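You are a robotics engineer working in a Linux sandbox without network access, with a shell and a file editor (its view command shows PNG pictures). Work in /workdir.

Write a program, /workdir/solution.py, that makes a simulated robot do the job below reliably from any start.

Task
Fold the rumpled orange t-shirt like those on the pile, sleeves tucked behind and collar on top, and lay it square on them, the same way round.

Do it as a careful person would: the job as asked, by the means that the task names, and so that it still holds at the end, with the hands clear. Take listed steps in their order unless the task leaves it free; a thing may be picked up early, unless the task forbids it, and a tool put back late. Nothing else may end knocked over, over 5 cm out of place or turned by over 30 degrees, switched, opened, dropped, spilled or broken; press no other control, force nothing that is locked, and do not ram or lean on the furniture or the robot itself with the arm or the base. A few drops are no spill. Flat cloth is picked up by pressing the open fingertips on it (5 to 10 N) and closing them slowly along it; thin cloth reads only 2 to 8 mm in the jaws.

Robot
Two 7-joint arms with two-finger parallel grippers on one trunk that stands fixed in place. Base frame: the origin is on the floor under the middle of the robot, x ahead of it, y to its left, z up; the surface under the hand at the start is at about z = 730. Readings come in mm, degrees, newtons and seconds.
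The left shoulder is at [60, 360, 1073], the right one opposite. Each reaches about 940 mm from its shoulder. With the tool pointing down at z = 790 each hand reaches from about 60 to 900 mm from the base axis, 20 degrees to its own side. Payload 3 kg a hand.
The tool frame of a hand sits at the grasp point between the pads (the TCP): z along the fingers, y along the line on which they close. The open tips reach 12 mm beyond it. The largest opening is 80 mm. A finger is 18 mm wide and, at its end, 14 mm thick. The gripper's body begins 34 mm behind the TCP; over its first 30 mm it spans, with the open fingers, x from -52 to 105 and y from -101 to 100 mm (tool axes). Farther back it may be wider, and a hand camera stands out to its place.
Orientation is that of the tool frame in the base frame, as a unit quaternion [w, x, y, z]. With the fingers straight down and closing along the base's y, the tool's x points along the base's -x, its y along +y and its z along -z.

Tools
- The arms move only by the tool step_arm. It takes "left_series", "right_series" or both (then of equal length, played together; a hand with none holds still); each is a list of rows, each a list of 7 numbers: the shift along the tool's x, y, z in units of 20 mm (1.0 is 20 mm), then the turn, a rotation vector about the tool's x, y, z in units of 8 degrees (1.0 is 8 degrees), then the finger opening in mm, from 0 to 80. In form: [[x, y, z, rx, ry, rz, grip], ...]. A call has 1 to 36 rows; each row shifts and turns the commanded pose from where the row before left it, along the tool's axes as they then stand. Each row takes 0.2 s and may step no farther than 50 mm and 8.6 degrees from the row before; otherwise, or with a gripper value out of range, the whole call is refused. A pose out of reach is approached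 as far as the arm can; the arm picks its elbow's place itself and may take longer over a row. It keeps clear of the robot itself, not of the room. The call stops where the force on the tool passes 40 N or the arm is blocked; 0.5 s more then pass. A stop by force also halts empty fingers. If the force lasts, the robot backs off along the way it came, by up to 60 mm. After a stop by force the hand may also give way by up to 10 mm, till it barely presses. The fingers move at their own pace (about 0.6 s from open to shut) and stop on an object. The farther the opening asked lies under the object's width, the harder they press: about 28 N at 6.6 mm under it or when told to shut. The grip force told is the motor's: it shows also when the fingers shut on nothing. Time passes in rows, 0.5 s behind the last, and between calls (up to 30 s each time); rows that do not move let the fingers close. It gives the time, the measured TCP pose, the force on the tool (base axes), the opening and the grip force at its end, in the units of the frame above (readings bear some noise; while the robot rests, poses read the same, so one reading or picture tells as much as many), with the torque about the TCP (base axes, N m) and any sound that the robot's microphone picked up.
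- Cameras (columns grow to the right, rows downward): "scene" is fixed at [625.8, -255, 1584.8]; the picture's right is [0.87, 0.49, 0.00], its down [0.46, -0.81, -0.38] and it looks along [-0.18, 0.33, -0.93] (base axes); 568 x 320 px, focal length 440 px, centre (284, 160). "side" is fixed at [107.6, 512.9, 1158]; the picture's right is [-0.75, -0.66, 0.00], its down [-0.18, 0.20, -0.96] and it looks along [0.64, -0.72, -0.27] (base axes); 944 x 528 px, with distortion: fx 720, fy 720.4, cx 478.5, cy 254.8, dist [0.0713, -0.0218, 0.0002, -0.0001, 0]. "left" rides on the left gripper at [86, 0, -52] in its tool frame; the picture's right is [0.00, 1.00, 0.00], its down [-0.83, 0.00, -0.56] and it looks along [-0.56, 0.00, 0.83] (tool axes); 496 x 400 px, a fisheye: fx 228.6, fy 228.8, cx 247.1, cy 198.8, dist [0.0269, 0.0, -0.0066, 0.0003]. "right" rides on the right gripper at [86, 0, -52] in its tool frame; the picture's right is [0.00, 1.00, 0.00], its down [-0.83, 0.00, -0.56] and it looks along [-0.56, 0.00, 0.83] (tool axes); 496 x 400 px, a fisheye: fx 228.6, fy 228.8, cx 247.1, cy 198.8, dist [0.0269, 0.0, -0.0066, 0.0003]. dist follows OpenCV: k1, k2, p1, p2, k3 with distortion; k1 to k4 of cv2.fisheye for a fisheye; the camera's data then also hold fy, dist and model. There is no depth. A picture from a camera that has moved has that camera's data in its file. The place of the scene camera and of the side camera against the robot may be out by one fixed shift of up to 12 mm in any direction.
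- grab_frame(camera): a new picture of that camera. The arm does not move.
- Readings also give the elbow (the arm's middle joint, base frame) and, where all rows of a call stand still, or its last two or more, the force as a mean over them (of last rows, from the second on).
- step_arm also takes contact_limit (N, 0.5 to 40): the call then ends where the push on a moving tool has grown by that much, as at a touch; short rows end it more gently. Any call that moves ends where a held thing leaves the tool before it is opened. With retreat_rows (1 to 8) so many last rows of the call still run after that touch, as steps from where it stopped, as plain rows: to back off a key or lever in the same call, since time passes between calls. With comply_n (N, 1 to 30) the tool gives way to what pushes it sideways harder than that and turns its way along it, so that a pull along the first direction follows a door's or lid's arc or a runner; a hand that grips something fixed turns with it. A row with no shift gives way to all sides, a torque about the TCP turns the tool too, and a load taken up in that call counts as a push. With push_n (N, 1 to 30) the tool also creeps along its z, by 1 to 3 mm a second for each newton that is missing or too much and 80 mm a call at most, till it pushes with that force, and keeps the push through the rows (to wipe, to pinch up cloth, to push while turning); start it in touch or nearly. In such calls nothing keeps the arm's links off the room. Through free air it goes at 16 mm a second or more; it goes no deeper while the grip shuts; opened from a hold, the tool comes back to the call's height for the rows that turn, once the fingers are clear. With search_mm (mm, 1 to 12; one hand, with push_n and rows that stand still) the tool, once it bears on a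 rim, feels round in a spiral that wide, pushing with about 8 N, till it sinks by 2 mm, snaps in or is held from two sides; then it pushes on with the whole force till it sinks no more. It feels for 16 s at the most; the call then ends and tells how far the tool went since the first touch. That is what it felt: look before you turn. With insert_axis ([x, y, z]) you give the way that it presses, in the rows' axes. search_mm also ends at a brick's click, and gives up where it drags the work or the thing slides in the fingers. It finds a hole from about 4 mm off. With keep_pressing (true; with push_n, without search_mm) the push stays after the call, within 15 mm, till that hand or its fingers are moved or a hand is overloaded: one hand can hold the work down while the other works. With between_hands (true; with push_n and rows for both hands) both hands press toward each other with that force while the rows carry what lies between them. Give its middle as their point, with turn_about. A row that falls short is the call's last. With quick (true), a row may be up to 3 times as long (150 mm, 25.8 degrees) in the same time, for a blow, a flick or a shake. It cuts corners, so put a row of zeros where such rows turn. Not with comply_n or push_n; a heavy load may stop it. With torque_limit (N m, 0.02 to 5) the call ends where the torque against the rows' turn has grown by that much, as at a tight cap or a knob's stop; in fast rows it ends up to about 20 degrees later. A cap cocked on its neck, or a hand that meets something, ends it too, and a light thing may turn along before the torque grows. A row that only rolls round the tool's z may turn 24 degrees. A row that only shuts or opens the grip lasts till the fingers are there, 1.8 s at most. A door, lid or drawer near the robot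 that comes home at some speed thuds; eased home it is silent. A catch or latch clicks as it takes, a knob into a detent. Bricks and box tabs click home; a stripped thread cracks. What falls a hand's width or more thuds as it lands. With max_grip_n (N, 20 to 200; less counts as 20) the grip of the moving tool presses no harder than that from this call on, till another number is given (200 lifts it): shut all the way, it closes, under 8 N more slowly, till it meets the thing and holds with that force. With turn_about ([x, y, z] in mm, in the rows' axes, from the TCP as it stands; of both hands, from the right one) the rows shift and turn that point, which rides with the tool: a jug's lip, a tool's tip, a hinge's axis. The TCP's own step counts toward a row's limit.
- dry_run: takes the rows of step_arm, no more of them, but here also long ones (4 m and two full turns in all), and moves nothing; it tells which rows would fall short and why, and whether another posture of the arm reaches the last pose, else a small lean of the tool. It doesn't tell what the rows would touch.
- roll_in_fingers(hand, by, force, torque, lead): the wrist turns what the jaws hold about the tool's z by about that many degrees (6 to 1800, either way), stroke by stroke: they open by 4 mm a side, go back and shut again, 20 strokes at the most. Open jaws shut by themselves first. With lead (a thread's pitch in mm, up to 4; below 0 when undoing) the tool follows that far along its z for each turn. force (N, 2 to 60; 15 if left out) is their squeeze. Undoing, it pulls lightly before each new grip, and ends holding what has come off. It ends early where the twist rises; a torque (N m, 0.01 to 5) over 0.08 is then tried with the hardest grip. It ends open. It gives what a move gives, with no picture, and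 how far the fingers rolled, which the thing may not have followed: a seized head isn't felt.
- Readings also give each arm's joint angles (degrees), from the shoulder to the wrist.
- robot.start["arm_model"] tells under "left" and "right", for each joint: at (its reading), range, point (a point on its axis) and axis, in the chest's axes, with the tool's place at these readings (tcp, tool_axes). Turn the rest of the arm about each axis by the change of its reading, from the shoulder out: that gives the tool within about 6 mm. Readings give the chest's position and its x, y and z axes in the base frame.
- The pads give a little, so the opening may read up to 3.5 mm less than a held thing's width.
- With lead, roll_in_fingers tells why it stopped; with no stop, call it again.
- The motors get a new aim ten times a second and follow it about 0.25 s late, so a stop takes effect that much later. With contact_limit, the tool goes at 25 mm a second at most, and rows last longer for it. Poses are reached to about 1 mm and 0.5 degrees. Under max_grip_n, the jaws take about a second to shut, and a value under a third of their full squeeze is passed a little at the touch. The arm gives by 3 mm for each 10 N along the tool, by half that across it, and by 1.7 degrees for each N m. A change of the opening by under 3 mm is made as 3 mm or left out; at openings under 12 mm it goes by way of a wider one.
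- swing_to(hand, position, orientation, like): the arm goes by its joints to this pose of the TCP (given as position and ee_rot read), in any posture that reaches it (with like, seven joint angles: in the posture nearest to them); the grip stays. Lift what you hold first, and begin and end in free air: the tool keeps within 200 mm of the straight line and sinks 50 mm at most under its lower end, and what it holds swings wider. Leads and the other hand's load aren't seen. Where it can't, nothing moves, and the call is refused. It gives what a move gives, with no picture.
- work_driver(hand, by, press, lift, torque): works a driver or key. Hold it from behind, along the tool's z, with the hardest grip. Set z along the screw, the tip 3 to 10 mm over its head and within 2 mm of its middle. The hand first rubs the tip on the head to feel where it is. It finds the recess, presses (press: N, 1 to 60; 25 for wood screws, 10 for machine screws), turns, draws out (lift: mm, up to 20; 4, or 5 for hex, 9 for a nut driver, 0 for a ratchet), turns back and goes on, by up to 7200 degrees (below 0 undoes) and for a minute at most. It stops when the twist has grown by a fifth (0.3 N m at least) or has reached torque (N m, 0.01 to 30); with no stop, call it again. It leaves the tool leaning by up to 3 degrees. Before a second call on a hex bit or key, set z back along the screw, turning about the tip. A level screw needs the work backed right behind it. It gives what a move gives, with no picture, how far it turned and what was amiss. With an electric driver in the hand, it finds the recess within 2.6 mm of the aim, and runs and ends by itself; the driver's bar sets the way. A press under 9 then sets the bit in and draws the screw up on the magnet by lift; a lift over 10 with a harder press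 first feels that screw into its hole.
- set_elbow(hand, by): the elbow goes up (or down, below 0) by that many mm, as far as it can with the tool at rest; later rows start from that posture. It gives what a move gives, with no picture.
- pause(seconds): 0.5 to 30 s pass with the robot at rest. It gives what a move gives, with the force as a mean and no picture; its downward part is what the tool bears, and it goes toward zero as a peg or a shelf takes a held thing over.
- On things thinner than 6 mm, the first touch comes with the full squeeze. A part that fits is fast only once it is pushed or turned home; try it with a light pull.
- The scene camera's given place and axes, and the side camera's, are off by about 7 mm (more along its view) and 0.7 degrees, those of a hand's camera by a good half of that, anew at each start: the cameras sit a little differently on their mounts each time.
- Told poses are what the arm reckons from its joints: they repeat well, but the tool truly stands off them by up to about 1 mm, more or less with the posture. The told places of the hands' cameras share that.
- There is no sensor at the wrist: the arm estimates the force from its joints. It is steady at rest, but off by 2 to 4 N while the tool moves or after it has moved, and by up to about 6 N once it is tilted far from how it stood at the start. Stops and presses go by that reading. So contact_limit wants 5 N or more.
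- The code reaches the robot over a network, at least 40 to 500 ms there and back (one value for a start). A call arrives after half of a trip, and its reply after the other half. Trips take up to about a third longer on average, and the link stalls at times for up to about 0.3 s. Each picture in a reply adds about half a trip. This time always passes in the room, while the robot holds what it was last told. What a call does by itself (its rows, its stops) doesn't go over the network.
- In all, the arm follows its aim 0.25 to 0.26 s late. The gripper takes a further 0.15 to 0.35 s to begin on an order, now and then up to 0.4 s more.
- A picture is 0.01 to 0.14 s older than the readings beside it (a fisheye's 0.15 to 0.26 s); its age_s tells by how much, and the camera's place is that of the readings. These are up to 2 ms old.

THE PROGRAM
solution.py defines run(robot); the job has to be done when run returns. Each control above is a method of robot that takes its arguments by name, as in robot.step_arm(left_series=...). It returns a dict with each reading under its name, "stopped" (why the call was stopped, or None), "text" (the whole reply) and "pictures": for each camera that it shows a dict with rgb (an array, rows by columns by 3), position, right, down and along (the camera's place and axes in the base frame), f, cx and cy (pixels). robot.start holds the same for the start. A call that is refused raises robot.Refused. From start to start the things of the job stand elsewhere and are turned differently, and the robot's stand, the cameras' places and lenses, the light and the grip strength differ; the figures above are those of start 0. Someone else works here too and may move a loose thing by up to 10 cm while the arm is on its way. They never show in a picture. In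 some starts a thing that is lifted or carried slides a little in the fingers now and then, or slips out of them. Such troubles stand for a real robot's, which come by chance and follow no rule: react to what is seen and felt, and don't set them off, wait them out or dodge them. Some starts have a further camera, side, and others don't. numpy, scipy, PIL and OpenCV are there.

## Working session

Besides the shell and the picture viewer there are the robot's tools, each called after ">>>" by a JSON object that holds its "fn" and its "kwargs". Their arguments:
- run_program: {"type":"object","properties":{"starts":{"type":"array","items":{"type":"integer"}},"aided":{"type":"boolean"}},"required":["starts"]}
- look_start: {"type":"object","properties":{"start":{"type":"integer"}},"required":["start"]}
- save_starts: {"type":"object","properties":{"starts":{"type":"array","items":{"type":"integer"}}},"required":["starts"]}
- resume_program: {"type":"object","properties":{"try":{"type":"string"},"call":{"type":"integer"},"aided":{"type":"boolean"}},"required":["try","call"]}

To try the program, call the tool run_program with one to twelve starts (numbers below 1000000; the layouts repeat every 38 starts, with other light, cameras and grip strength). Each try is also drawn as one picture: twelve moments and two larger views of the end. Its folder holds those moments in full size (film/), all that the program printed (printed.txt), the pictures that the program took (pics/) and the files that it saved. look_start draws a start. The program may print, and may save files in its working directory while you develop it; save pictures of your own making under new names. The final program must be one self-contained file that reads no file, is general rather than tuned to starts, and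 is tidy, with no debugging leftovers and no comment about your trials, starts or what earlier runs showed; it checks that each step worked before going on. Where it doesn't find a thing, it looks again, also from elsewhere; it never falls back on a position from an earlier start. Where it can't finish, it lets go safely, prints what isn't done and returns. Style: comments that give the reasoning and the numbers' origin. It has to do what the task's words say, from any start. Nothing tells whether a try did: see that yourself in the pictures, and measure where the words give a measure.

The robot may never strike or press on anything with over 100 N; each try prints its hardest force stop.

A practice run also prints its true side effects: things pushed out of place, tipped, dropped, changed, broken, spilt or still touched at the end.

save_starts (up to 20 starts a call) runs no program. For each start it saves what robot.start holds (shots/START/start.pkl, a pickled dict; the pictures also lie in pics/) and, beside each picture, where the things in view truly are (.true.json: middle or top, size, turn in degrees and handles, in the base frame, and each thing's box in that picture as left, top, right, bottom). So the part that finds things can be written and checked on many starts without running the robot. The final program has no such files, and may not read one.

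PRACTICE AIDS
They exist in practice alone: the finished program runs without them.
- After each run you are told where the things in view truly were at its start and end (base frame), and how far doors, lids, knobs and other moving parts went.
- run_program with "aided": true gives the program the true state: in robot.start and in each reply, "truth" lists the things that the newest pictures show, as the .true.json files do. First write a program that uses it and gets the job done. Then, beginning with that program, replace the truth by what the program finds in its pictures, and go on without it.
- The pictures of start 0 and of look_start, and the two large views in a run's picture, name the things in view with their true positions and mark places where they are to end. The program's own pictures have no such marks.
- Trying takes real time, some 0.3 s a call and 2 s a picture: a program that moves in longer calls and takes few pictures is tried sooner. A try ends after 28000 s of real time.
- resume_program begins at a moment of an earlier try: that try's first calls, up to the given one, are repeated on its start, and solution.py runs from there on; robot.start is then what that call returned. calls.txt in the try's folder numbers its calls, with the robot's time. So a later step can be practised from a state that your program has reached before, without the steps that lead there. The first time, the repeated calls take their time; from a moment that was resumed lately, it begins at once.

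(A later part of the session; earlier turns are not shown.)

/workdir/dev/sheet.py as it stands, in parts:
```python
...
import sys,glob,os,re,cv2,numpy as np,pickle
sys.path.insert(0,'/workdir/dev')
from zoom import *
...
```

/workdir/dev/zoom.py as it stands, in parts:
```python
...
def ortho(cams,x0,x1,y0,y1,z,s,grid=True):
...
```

View /workdir/view/a.jpg

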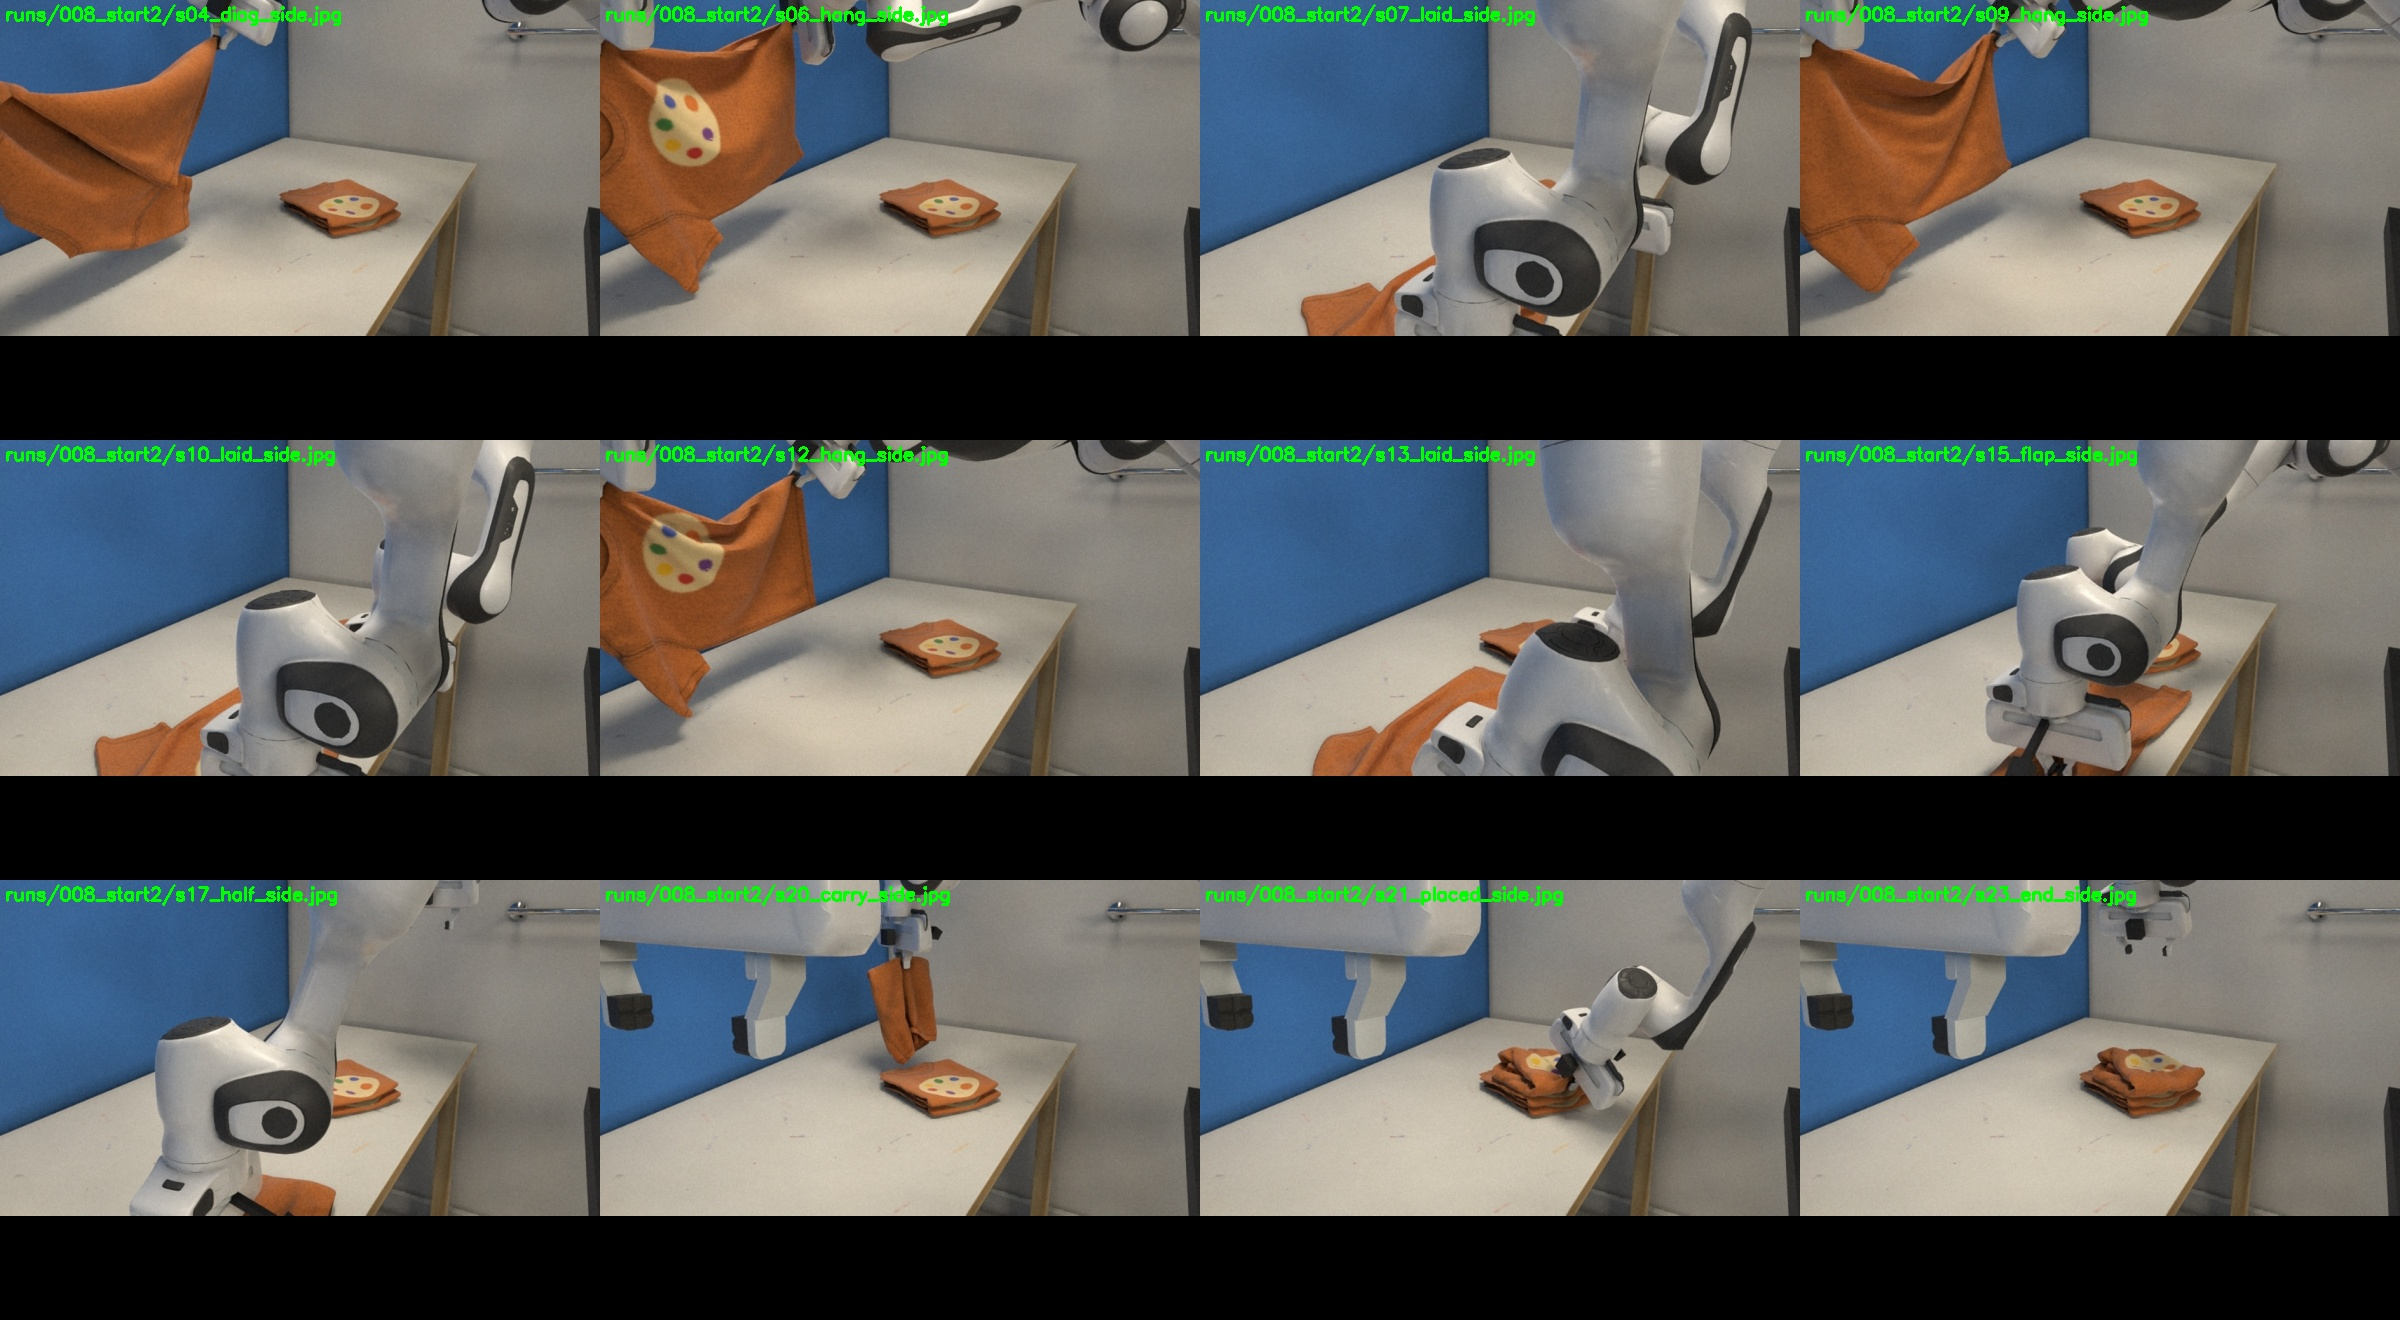

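```bash
cd /workdir && python3 - <<'E'
import cv2,numpy as np,glob,sys,pickle
sys.path.insert(0,'dev')
from zoom import *
ims=[]
for n in (2,13):
    d=f'runs/008_start{n}/'
    row=[]
    for t in ('carry','placed','end'):
        im=cv2.imread(glob.glob(d+f's*{t}_side.jpg')[0])
        rgb=im[:,:,::-1].astype(float)+1; m=(rgb[...,0]/rgb[...,1]>1.5)&(rgb[...,0]>70)
        ys,xs=np.nonzero(m); cy,cx=int(np.median(ys)),int(np.median(xs))
        im=cv2.copyMakeBorder(im,200,200,200,200,0)[cy+200-130:cy+200+130,cx+200-130:cx+200+130]
        row.append(cv2.resize(im,(420,420),interpolation=cv2.INTER_CUBIC))
    cams=pickle.load(open(glob.glob(d+'d*bundle.pkl')[0],'rb')); c={2:(570,300),13:(480,50)}[n]
    row.insert(0,ortho(cams,c[0]-175,c[0]+175,c[1]-175,c[1]+175,745,1.2)[:420,:420])
    cams=pickle.load(open(glob.glob(d+'d*end.pkl')[0],'rb')); c={2:(660,-204),13:(630,-586)}[n]
    row.append(ortho(cams,c[0]-175,c[0]+175,c[1]-175,c[1]+175,790,1.2)[:420,:420])
    ims.append(np.hstack(row))
cv2.imwrite('view/a.jpg',np.vstack(ims))
E
grep "^#" runs/008_start2/log.txt | tail -12 | cut -c1-200; for n in 0 3 6 26 28 10; do grep "^#" runs/008_start$n/log.txt | tail -2 | cut -c1-330; done
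```

```text
#85 [997s t=182.2] step 7  | l [450,560,1110] F[2,-1,1] w80.0 | r [658,-232,1061] F[0,1,-1] w80.0 
#87 [1007s t=187.6] step 15  | r [576,207,759] F[-1,2,2] w66.0 
#88 [1016s t=188.9] step 2  | r [577,206,754] F[-1,2,8] w66.0 
#89 [1045s t=192.5] step 4 {'push_n': 7.0} | r [577,205,755] F[1,1,7] w8.0 
#90 [1087s t=200.0] step 33  | r [800,-282,1017] F[0,0,0] w7.6 
#91 pic side top_z=1029 own_corners=[[757,-234,789],[759,-296,809],[837,-252,869],[795,-276,973]] lies_open=09 neck=[825,-279,779]
#92 pic scene top_z=1029 own_corners=[[757,-234,789],[757,-295,809],[837,-253,868],[795,-276,974]] lies_open=09 neck=[824,-280,779]
#93 [1118s t=204.9] step 15  | r [566,-152,800] F[2,1,2] w7.4 
#94 pic side top_z=832 own_corners=[[743,-222,773],[699,-250,773],[706,-194,806],[595,-164,781]] lies_open=0.22 neck=[759,-243,788]
#96 [1133s t=207.6] step 1  | r [567,-152,799] F[1,2,0] w49.6 
#97 [1140s t=210.1] step 8  | r [663,-234,1060] F[0,1,0] w79.6 
#98 pic right top_z=831 own_corners=[[743,-222,773],[699,-250,773],[708,-194,806],[597,-164,784]] lies_open=0.23 neck=[760,-244,786]
#76 [844s t=166.7] step 2  | l [507,-224,746] F[-1,-1,2] w43.6 
#77 [855s t=168.8] step 4 {'push_n': 7.0} | l [508,-225,745] F[-1,-1,0] w4.0 stopped in row 2 (left hand): the held thing left the tool; the commanded pose is now the measured one stopped in row 2 (left hand): the held thing left the tool; the commanded pose is now the measured one
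#63 [938s t=135.3] step 1  | l [335,130,758] F[1,-1,0] w40.2 | r [335,-255,758] F[-2,0,0] w40.2 
#64 [942s t=139.3] step 9  | l [374,140,937] F[1,0,0] w80.0 | r [387,-251,969] F[-1,0,0] w80.0  left hand out of reach, approached as far as the arm can: row 5 (row 5: joint 6, 7 at its end (1 is at the shoulder); short by 34.0 mm and 3.0 degrees)
#27 [518s t=66.7] step 4 {'push_n': 7.0} | l [540,-75,745] F[0,2,7] w6.1 
#28 [530s t=68.5] step 21  | l [539,-75,784] F[1,0,0] w3.8 | r [340,-290,802] F[1,-1,-1] w5.2  right hand out of reach, approached as far as the arm can: row 2 (row 2: joint 4 at its end (1 is at the shoulder); short by 7.0 mm and 0.0 degrees)
#63 [860s t=131.7] step 1  | l [335,292,758] F[-2,2,0] w39.6 | r [335,-95,758] F[0,-1,0] w39.8 
#64 [866s t=134.3] step 9  | l [348,294,876] F[0,-1,0] w79.6 | r [351,-93,888] F[0,-1,0] w79.8  left hand out of reach, approached as far as the arm can: row 3 (row 3: joint 1, 7 at its end (1 is at the shoulder); short by 12.0 mm and 1.0 degrees)
#63 [778s t=126.5] step 1  | l [335,322,758] F[0,0,1] w40.3 | r [336,-63,758] F[0,1,1] w40.3 
#64 [782s t=128.4] step 9  | l [335,322,794] F[-1,-1,0] w40.3 | r [335,-62,803] F[1,2,0] w40.3  left hand out of reach, approached as far as the arm can: row 1 (row 1: the arm would meet the robot's body; short by 8.0 mm and 0.0 degrees)
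#77 [925s t=168.4] step 6  | r [388,-388,1112] F[2,2,0] w80.0 
#78 [928s t=172.6] step 17  | l [466,-187,783] F[-1,1,3] w43.7 stopped in row 17 (left hand): the force on the tool passed its limit at 40 N (the readings are from after the stop); the commanded pose is now the measured one
numpy/_core/fromnumeric.py:3860: RuntimeWarning: Mean of empty slice.
  return _methods._mean(a, axis=axis, dtype=dtype,
numpy/_core/_methods.py:144: RuntimeWarning: invalid value encountered in scalar divide
  ret = ret.dtype.type(ret / rcount)
Traceback (most recent call last):
  File "<stdin>", line 11, in <module>
ValueError: cannot convert float NaN to integer
```

View /workdir/view/a.jpg

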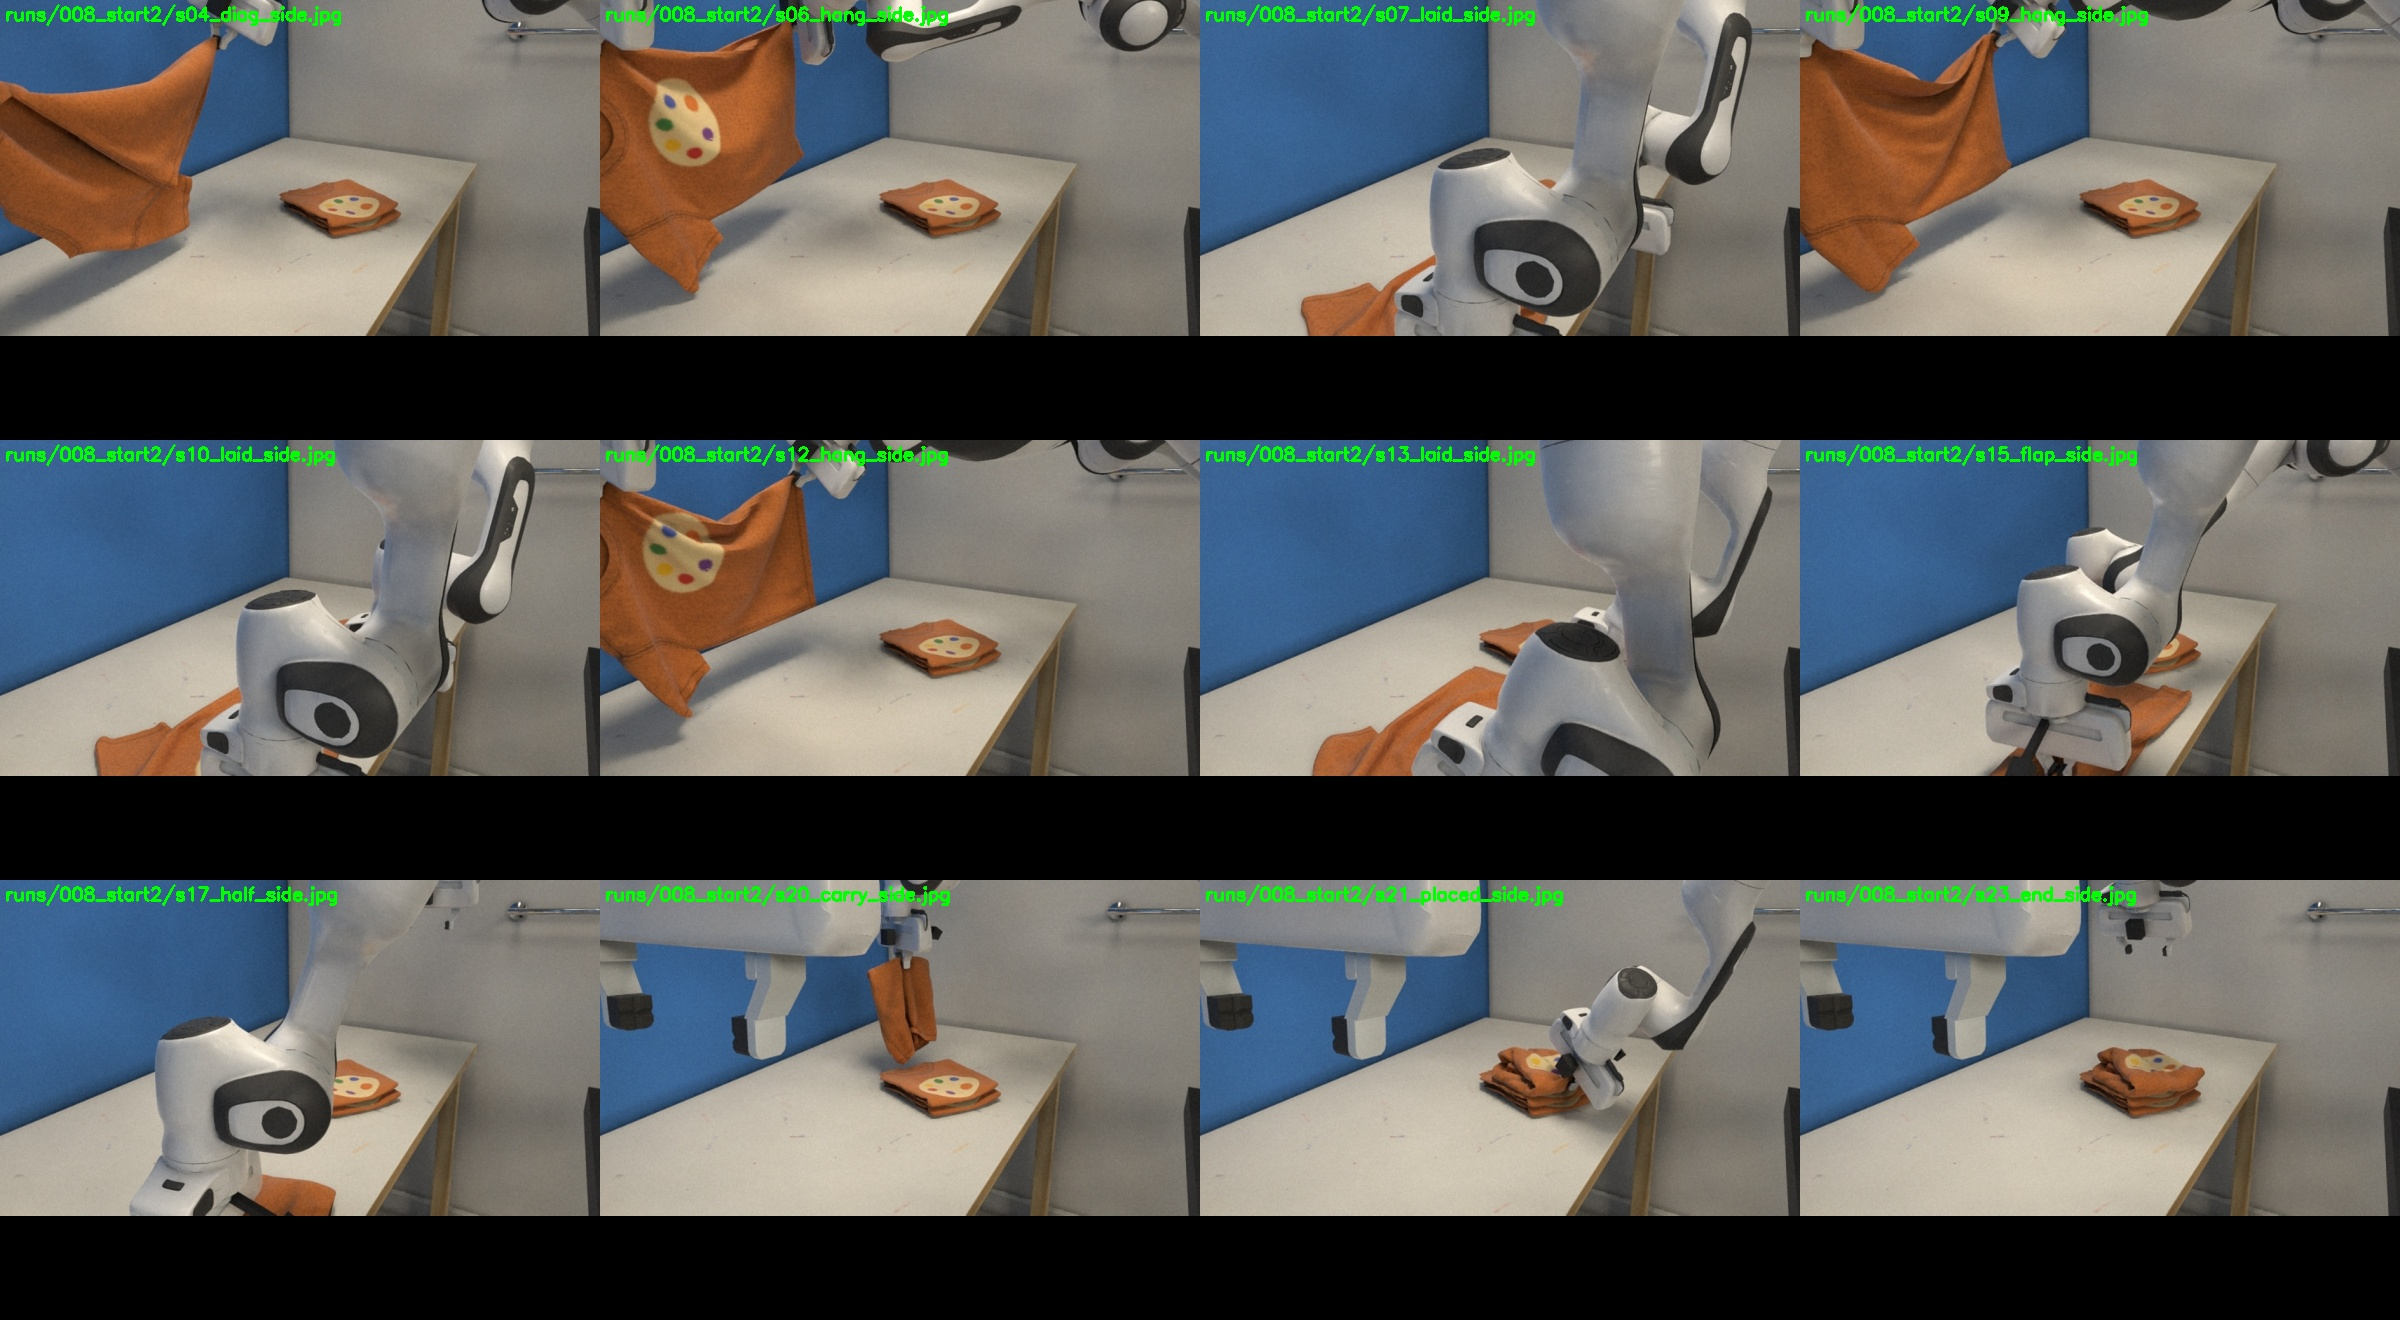

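```bash
cd /workdir && rm view/a.jpg; python3 - <<'E'
import cv2,numpy as np,glob,sys,pickle
sys.path.insert(0,'dev')
from zoom import *
ims=[]
for n in (2,13):
    d=f'runs/008_start{n}/'
    row=[]
    for t in ('carry','placed','end'):
        im=cv2.imread(glob.glob(d+f's*{t}_side.jpg')[0])
        rgb=im[:,:,::-1].astype(float)+1; m=(rgb[...,0]/rgb[...,1]>1.5)&(rgb[...,0]>70)
        ys,xs=np.nonzero(m); cy,cx=(int(np.median(ys)),int(np.median(xs))) if len(ys) else (200,200)
        im=cv2.copyMakeBorder(im,200,200,200,200,0)[cy+200-130:cy+200+130,cx+200-130:cx+200+130]
        row.append(cv2.resize(im,(400,400),interpolation=cv2.INTER_CUBIC))
    cams=pickle.load(open(glob.glob(d+'d*bundle.pkl')[0],'rb')); c={2:(570,300),13:(480,50)}[n]
    row.insert(0,ortho(cams,c[0]-175,c[0]+175,c[1]-175,c[1]+175,745,1.2)[:400,:400])
    cams=pickle.load(open(glob.glob(d+'d*end.pkl')[0],'rb')); c={2:(660,-204),13:(630,-586)}[n]
    row.append(ortho(cams,c[0]-175,c[0]+175,c[1]-175,c[1]+175,790,1.2)[:400,:400])
    ims.append(np.hstack(row))
cv2.imwrite('view/a.jpg',np.vstack(ims))
E
```

```text
(no output)
```

View /workdir/view/a.jpg

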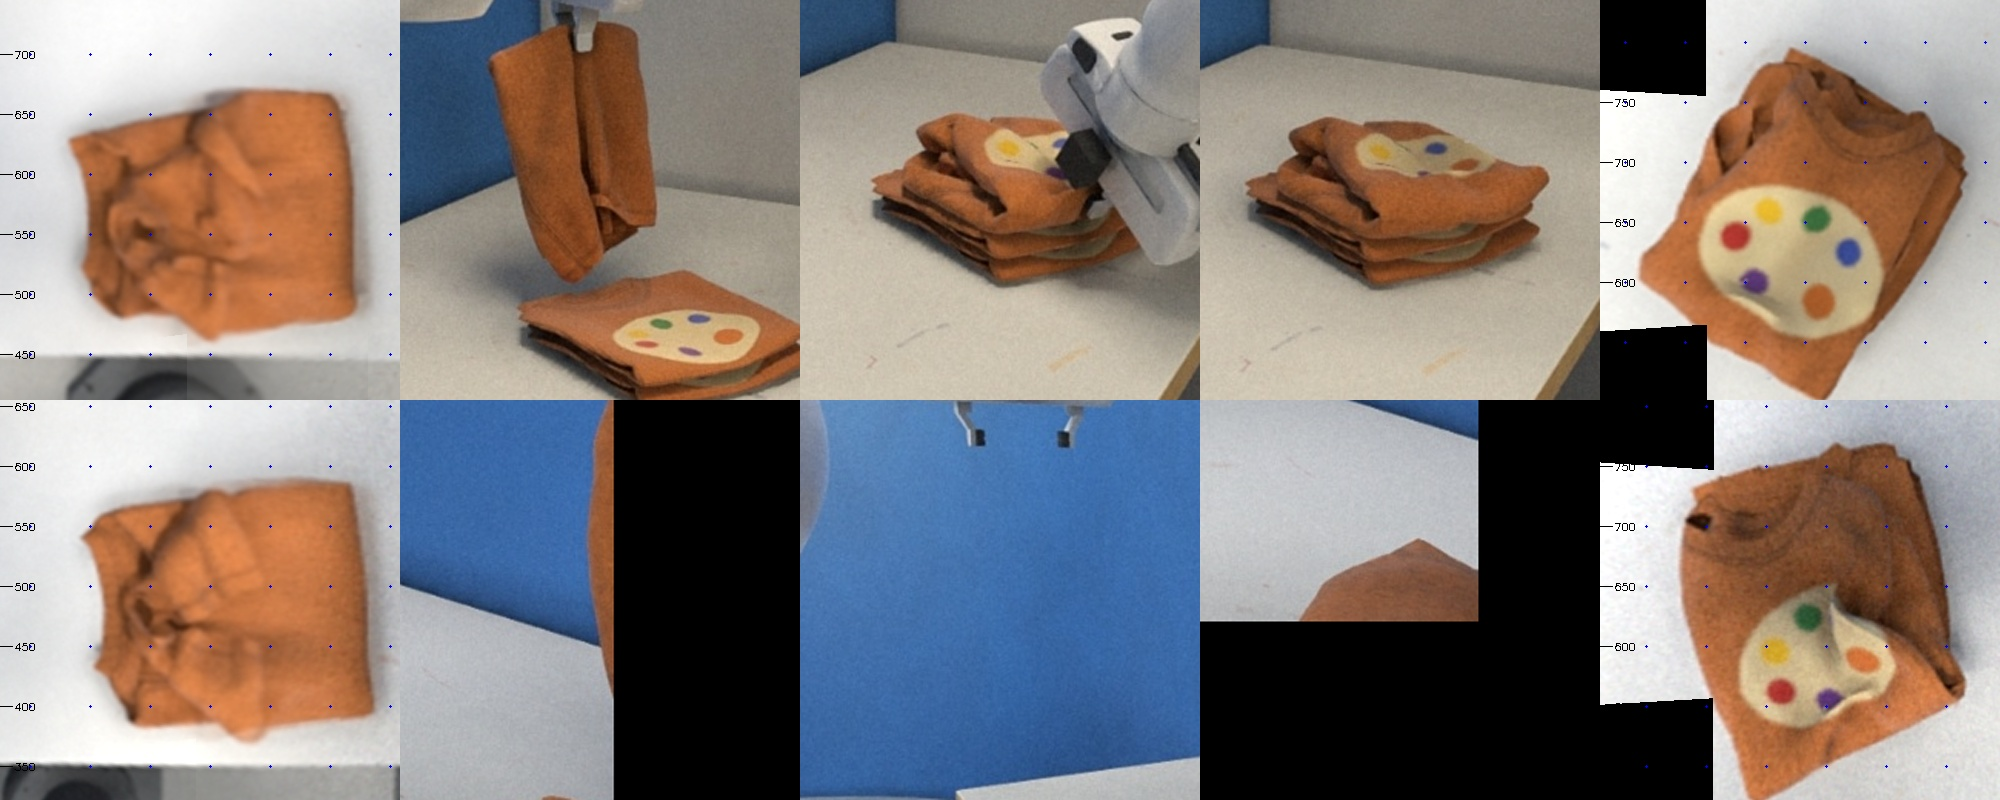

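```bash
cd /workdir && cat > dev/t1.py <<'E'
import sys,re,os; sys.path.insert(0,'/workdir/dev')
from zoom import *
ims=[]
run=sys.argv[1]
for d in sorted(glob.glob(f'/workdir/runs/{run}_start*/'),key=lambda d:int(d.split('start')[1][:-1])):
    n=d.split('start')[1][:-1]
    txt=open(d+'log.txt').read().split('\n')
    for i,f in zip([k for k,l in enumerate(txt) if l.startswith('tail ')],sorted(glob.glob(d+'d*_tail.pkl'))):
        v=re.findall(r'-?\d+\.?\d*',txt[i]); tip=np.array(v[:2],float)
        own=eval(re.search(r'own_corners=(\[\[.*?\]\])',txt[i-1]).group(1))
        x0,x1,y0,y1=tip[0]-200,tip[0]+200,tip[1]-40,tip[1]+280; s=0.8
        im=ortho(pickle.load(open(f,'rb')),x0,x1,y0,y1,735,s,False)
        for k,p in enumerate(own):
            q=(int((y1-p[1])*s),int((x1-p[0])*s)); cv2.circle(im,q,3,(255,0,0),-1); cv2.putText(im,f'{k}',q,0,0.45,(255,0,0),1)
        cv2.circle(im,(int((y1-tip[1])*s),int((x1-tip[0])*s)),3,(0,160,0),-1)
        cv2.putText(im,n+' '+f[-12:-9]+' '+v[-1],(5,20),0,0.6,(0,120,0),2); ims.append(im[:319,:255])
while len(ims)%8: ims.append(ims[0]*0)
cv2.imwrite('/workdir/view/a.jpg',np.vstack([np.hstack(ims[i:i+8]) for i in range(0,len(ims),8)]))
E
python3 dev/t1.py 008; cp view/a.jpg view/a1.jpg; python3 - <<'E'
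import cv2,numpy as np
ims=[cv2.resize(cv2.imread(f'/workdir/runs/008_start{n}/d01_survey.png'),None,fx=.6,fy=.6,interpolation=cv2.INTER_AREA) for n in (2,11,16,6,13,28)]
cv2.imwrite('/workdir/view/a.jpg',np.vstack([np.hstack(ims[:3]),np.hstack(ims[3:])]))
E
```

```text
(no output)
```

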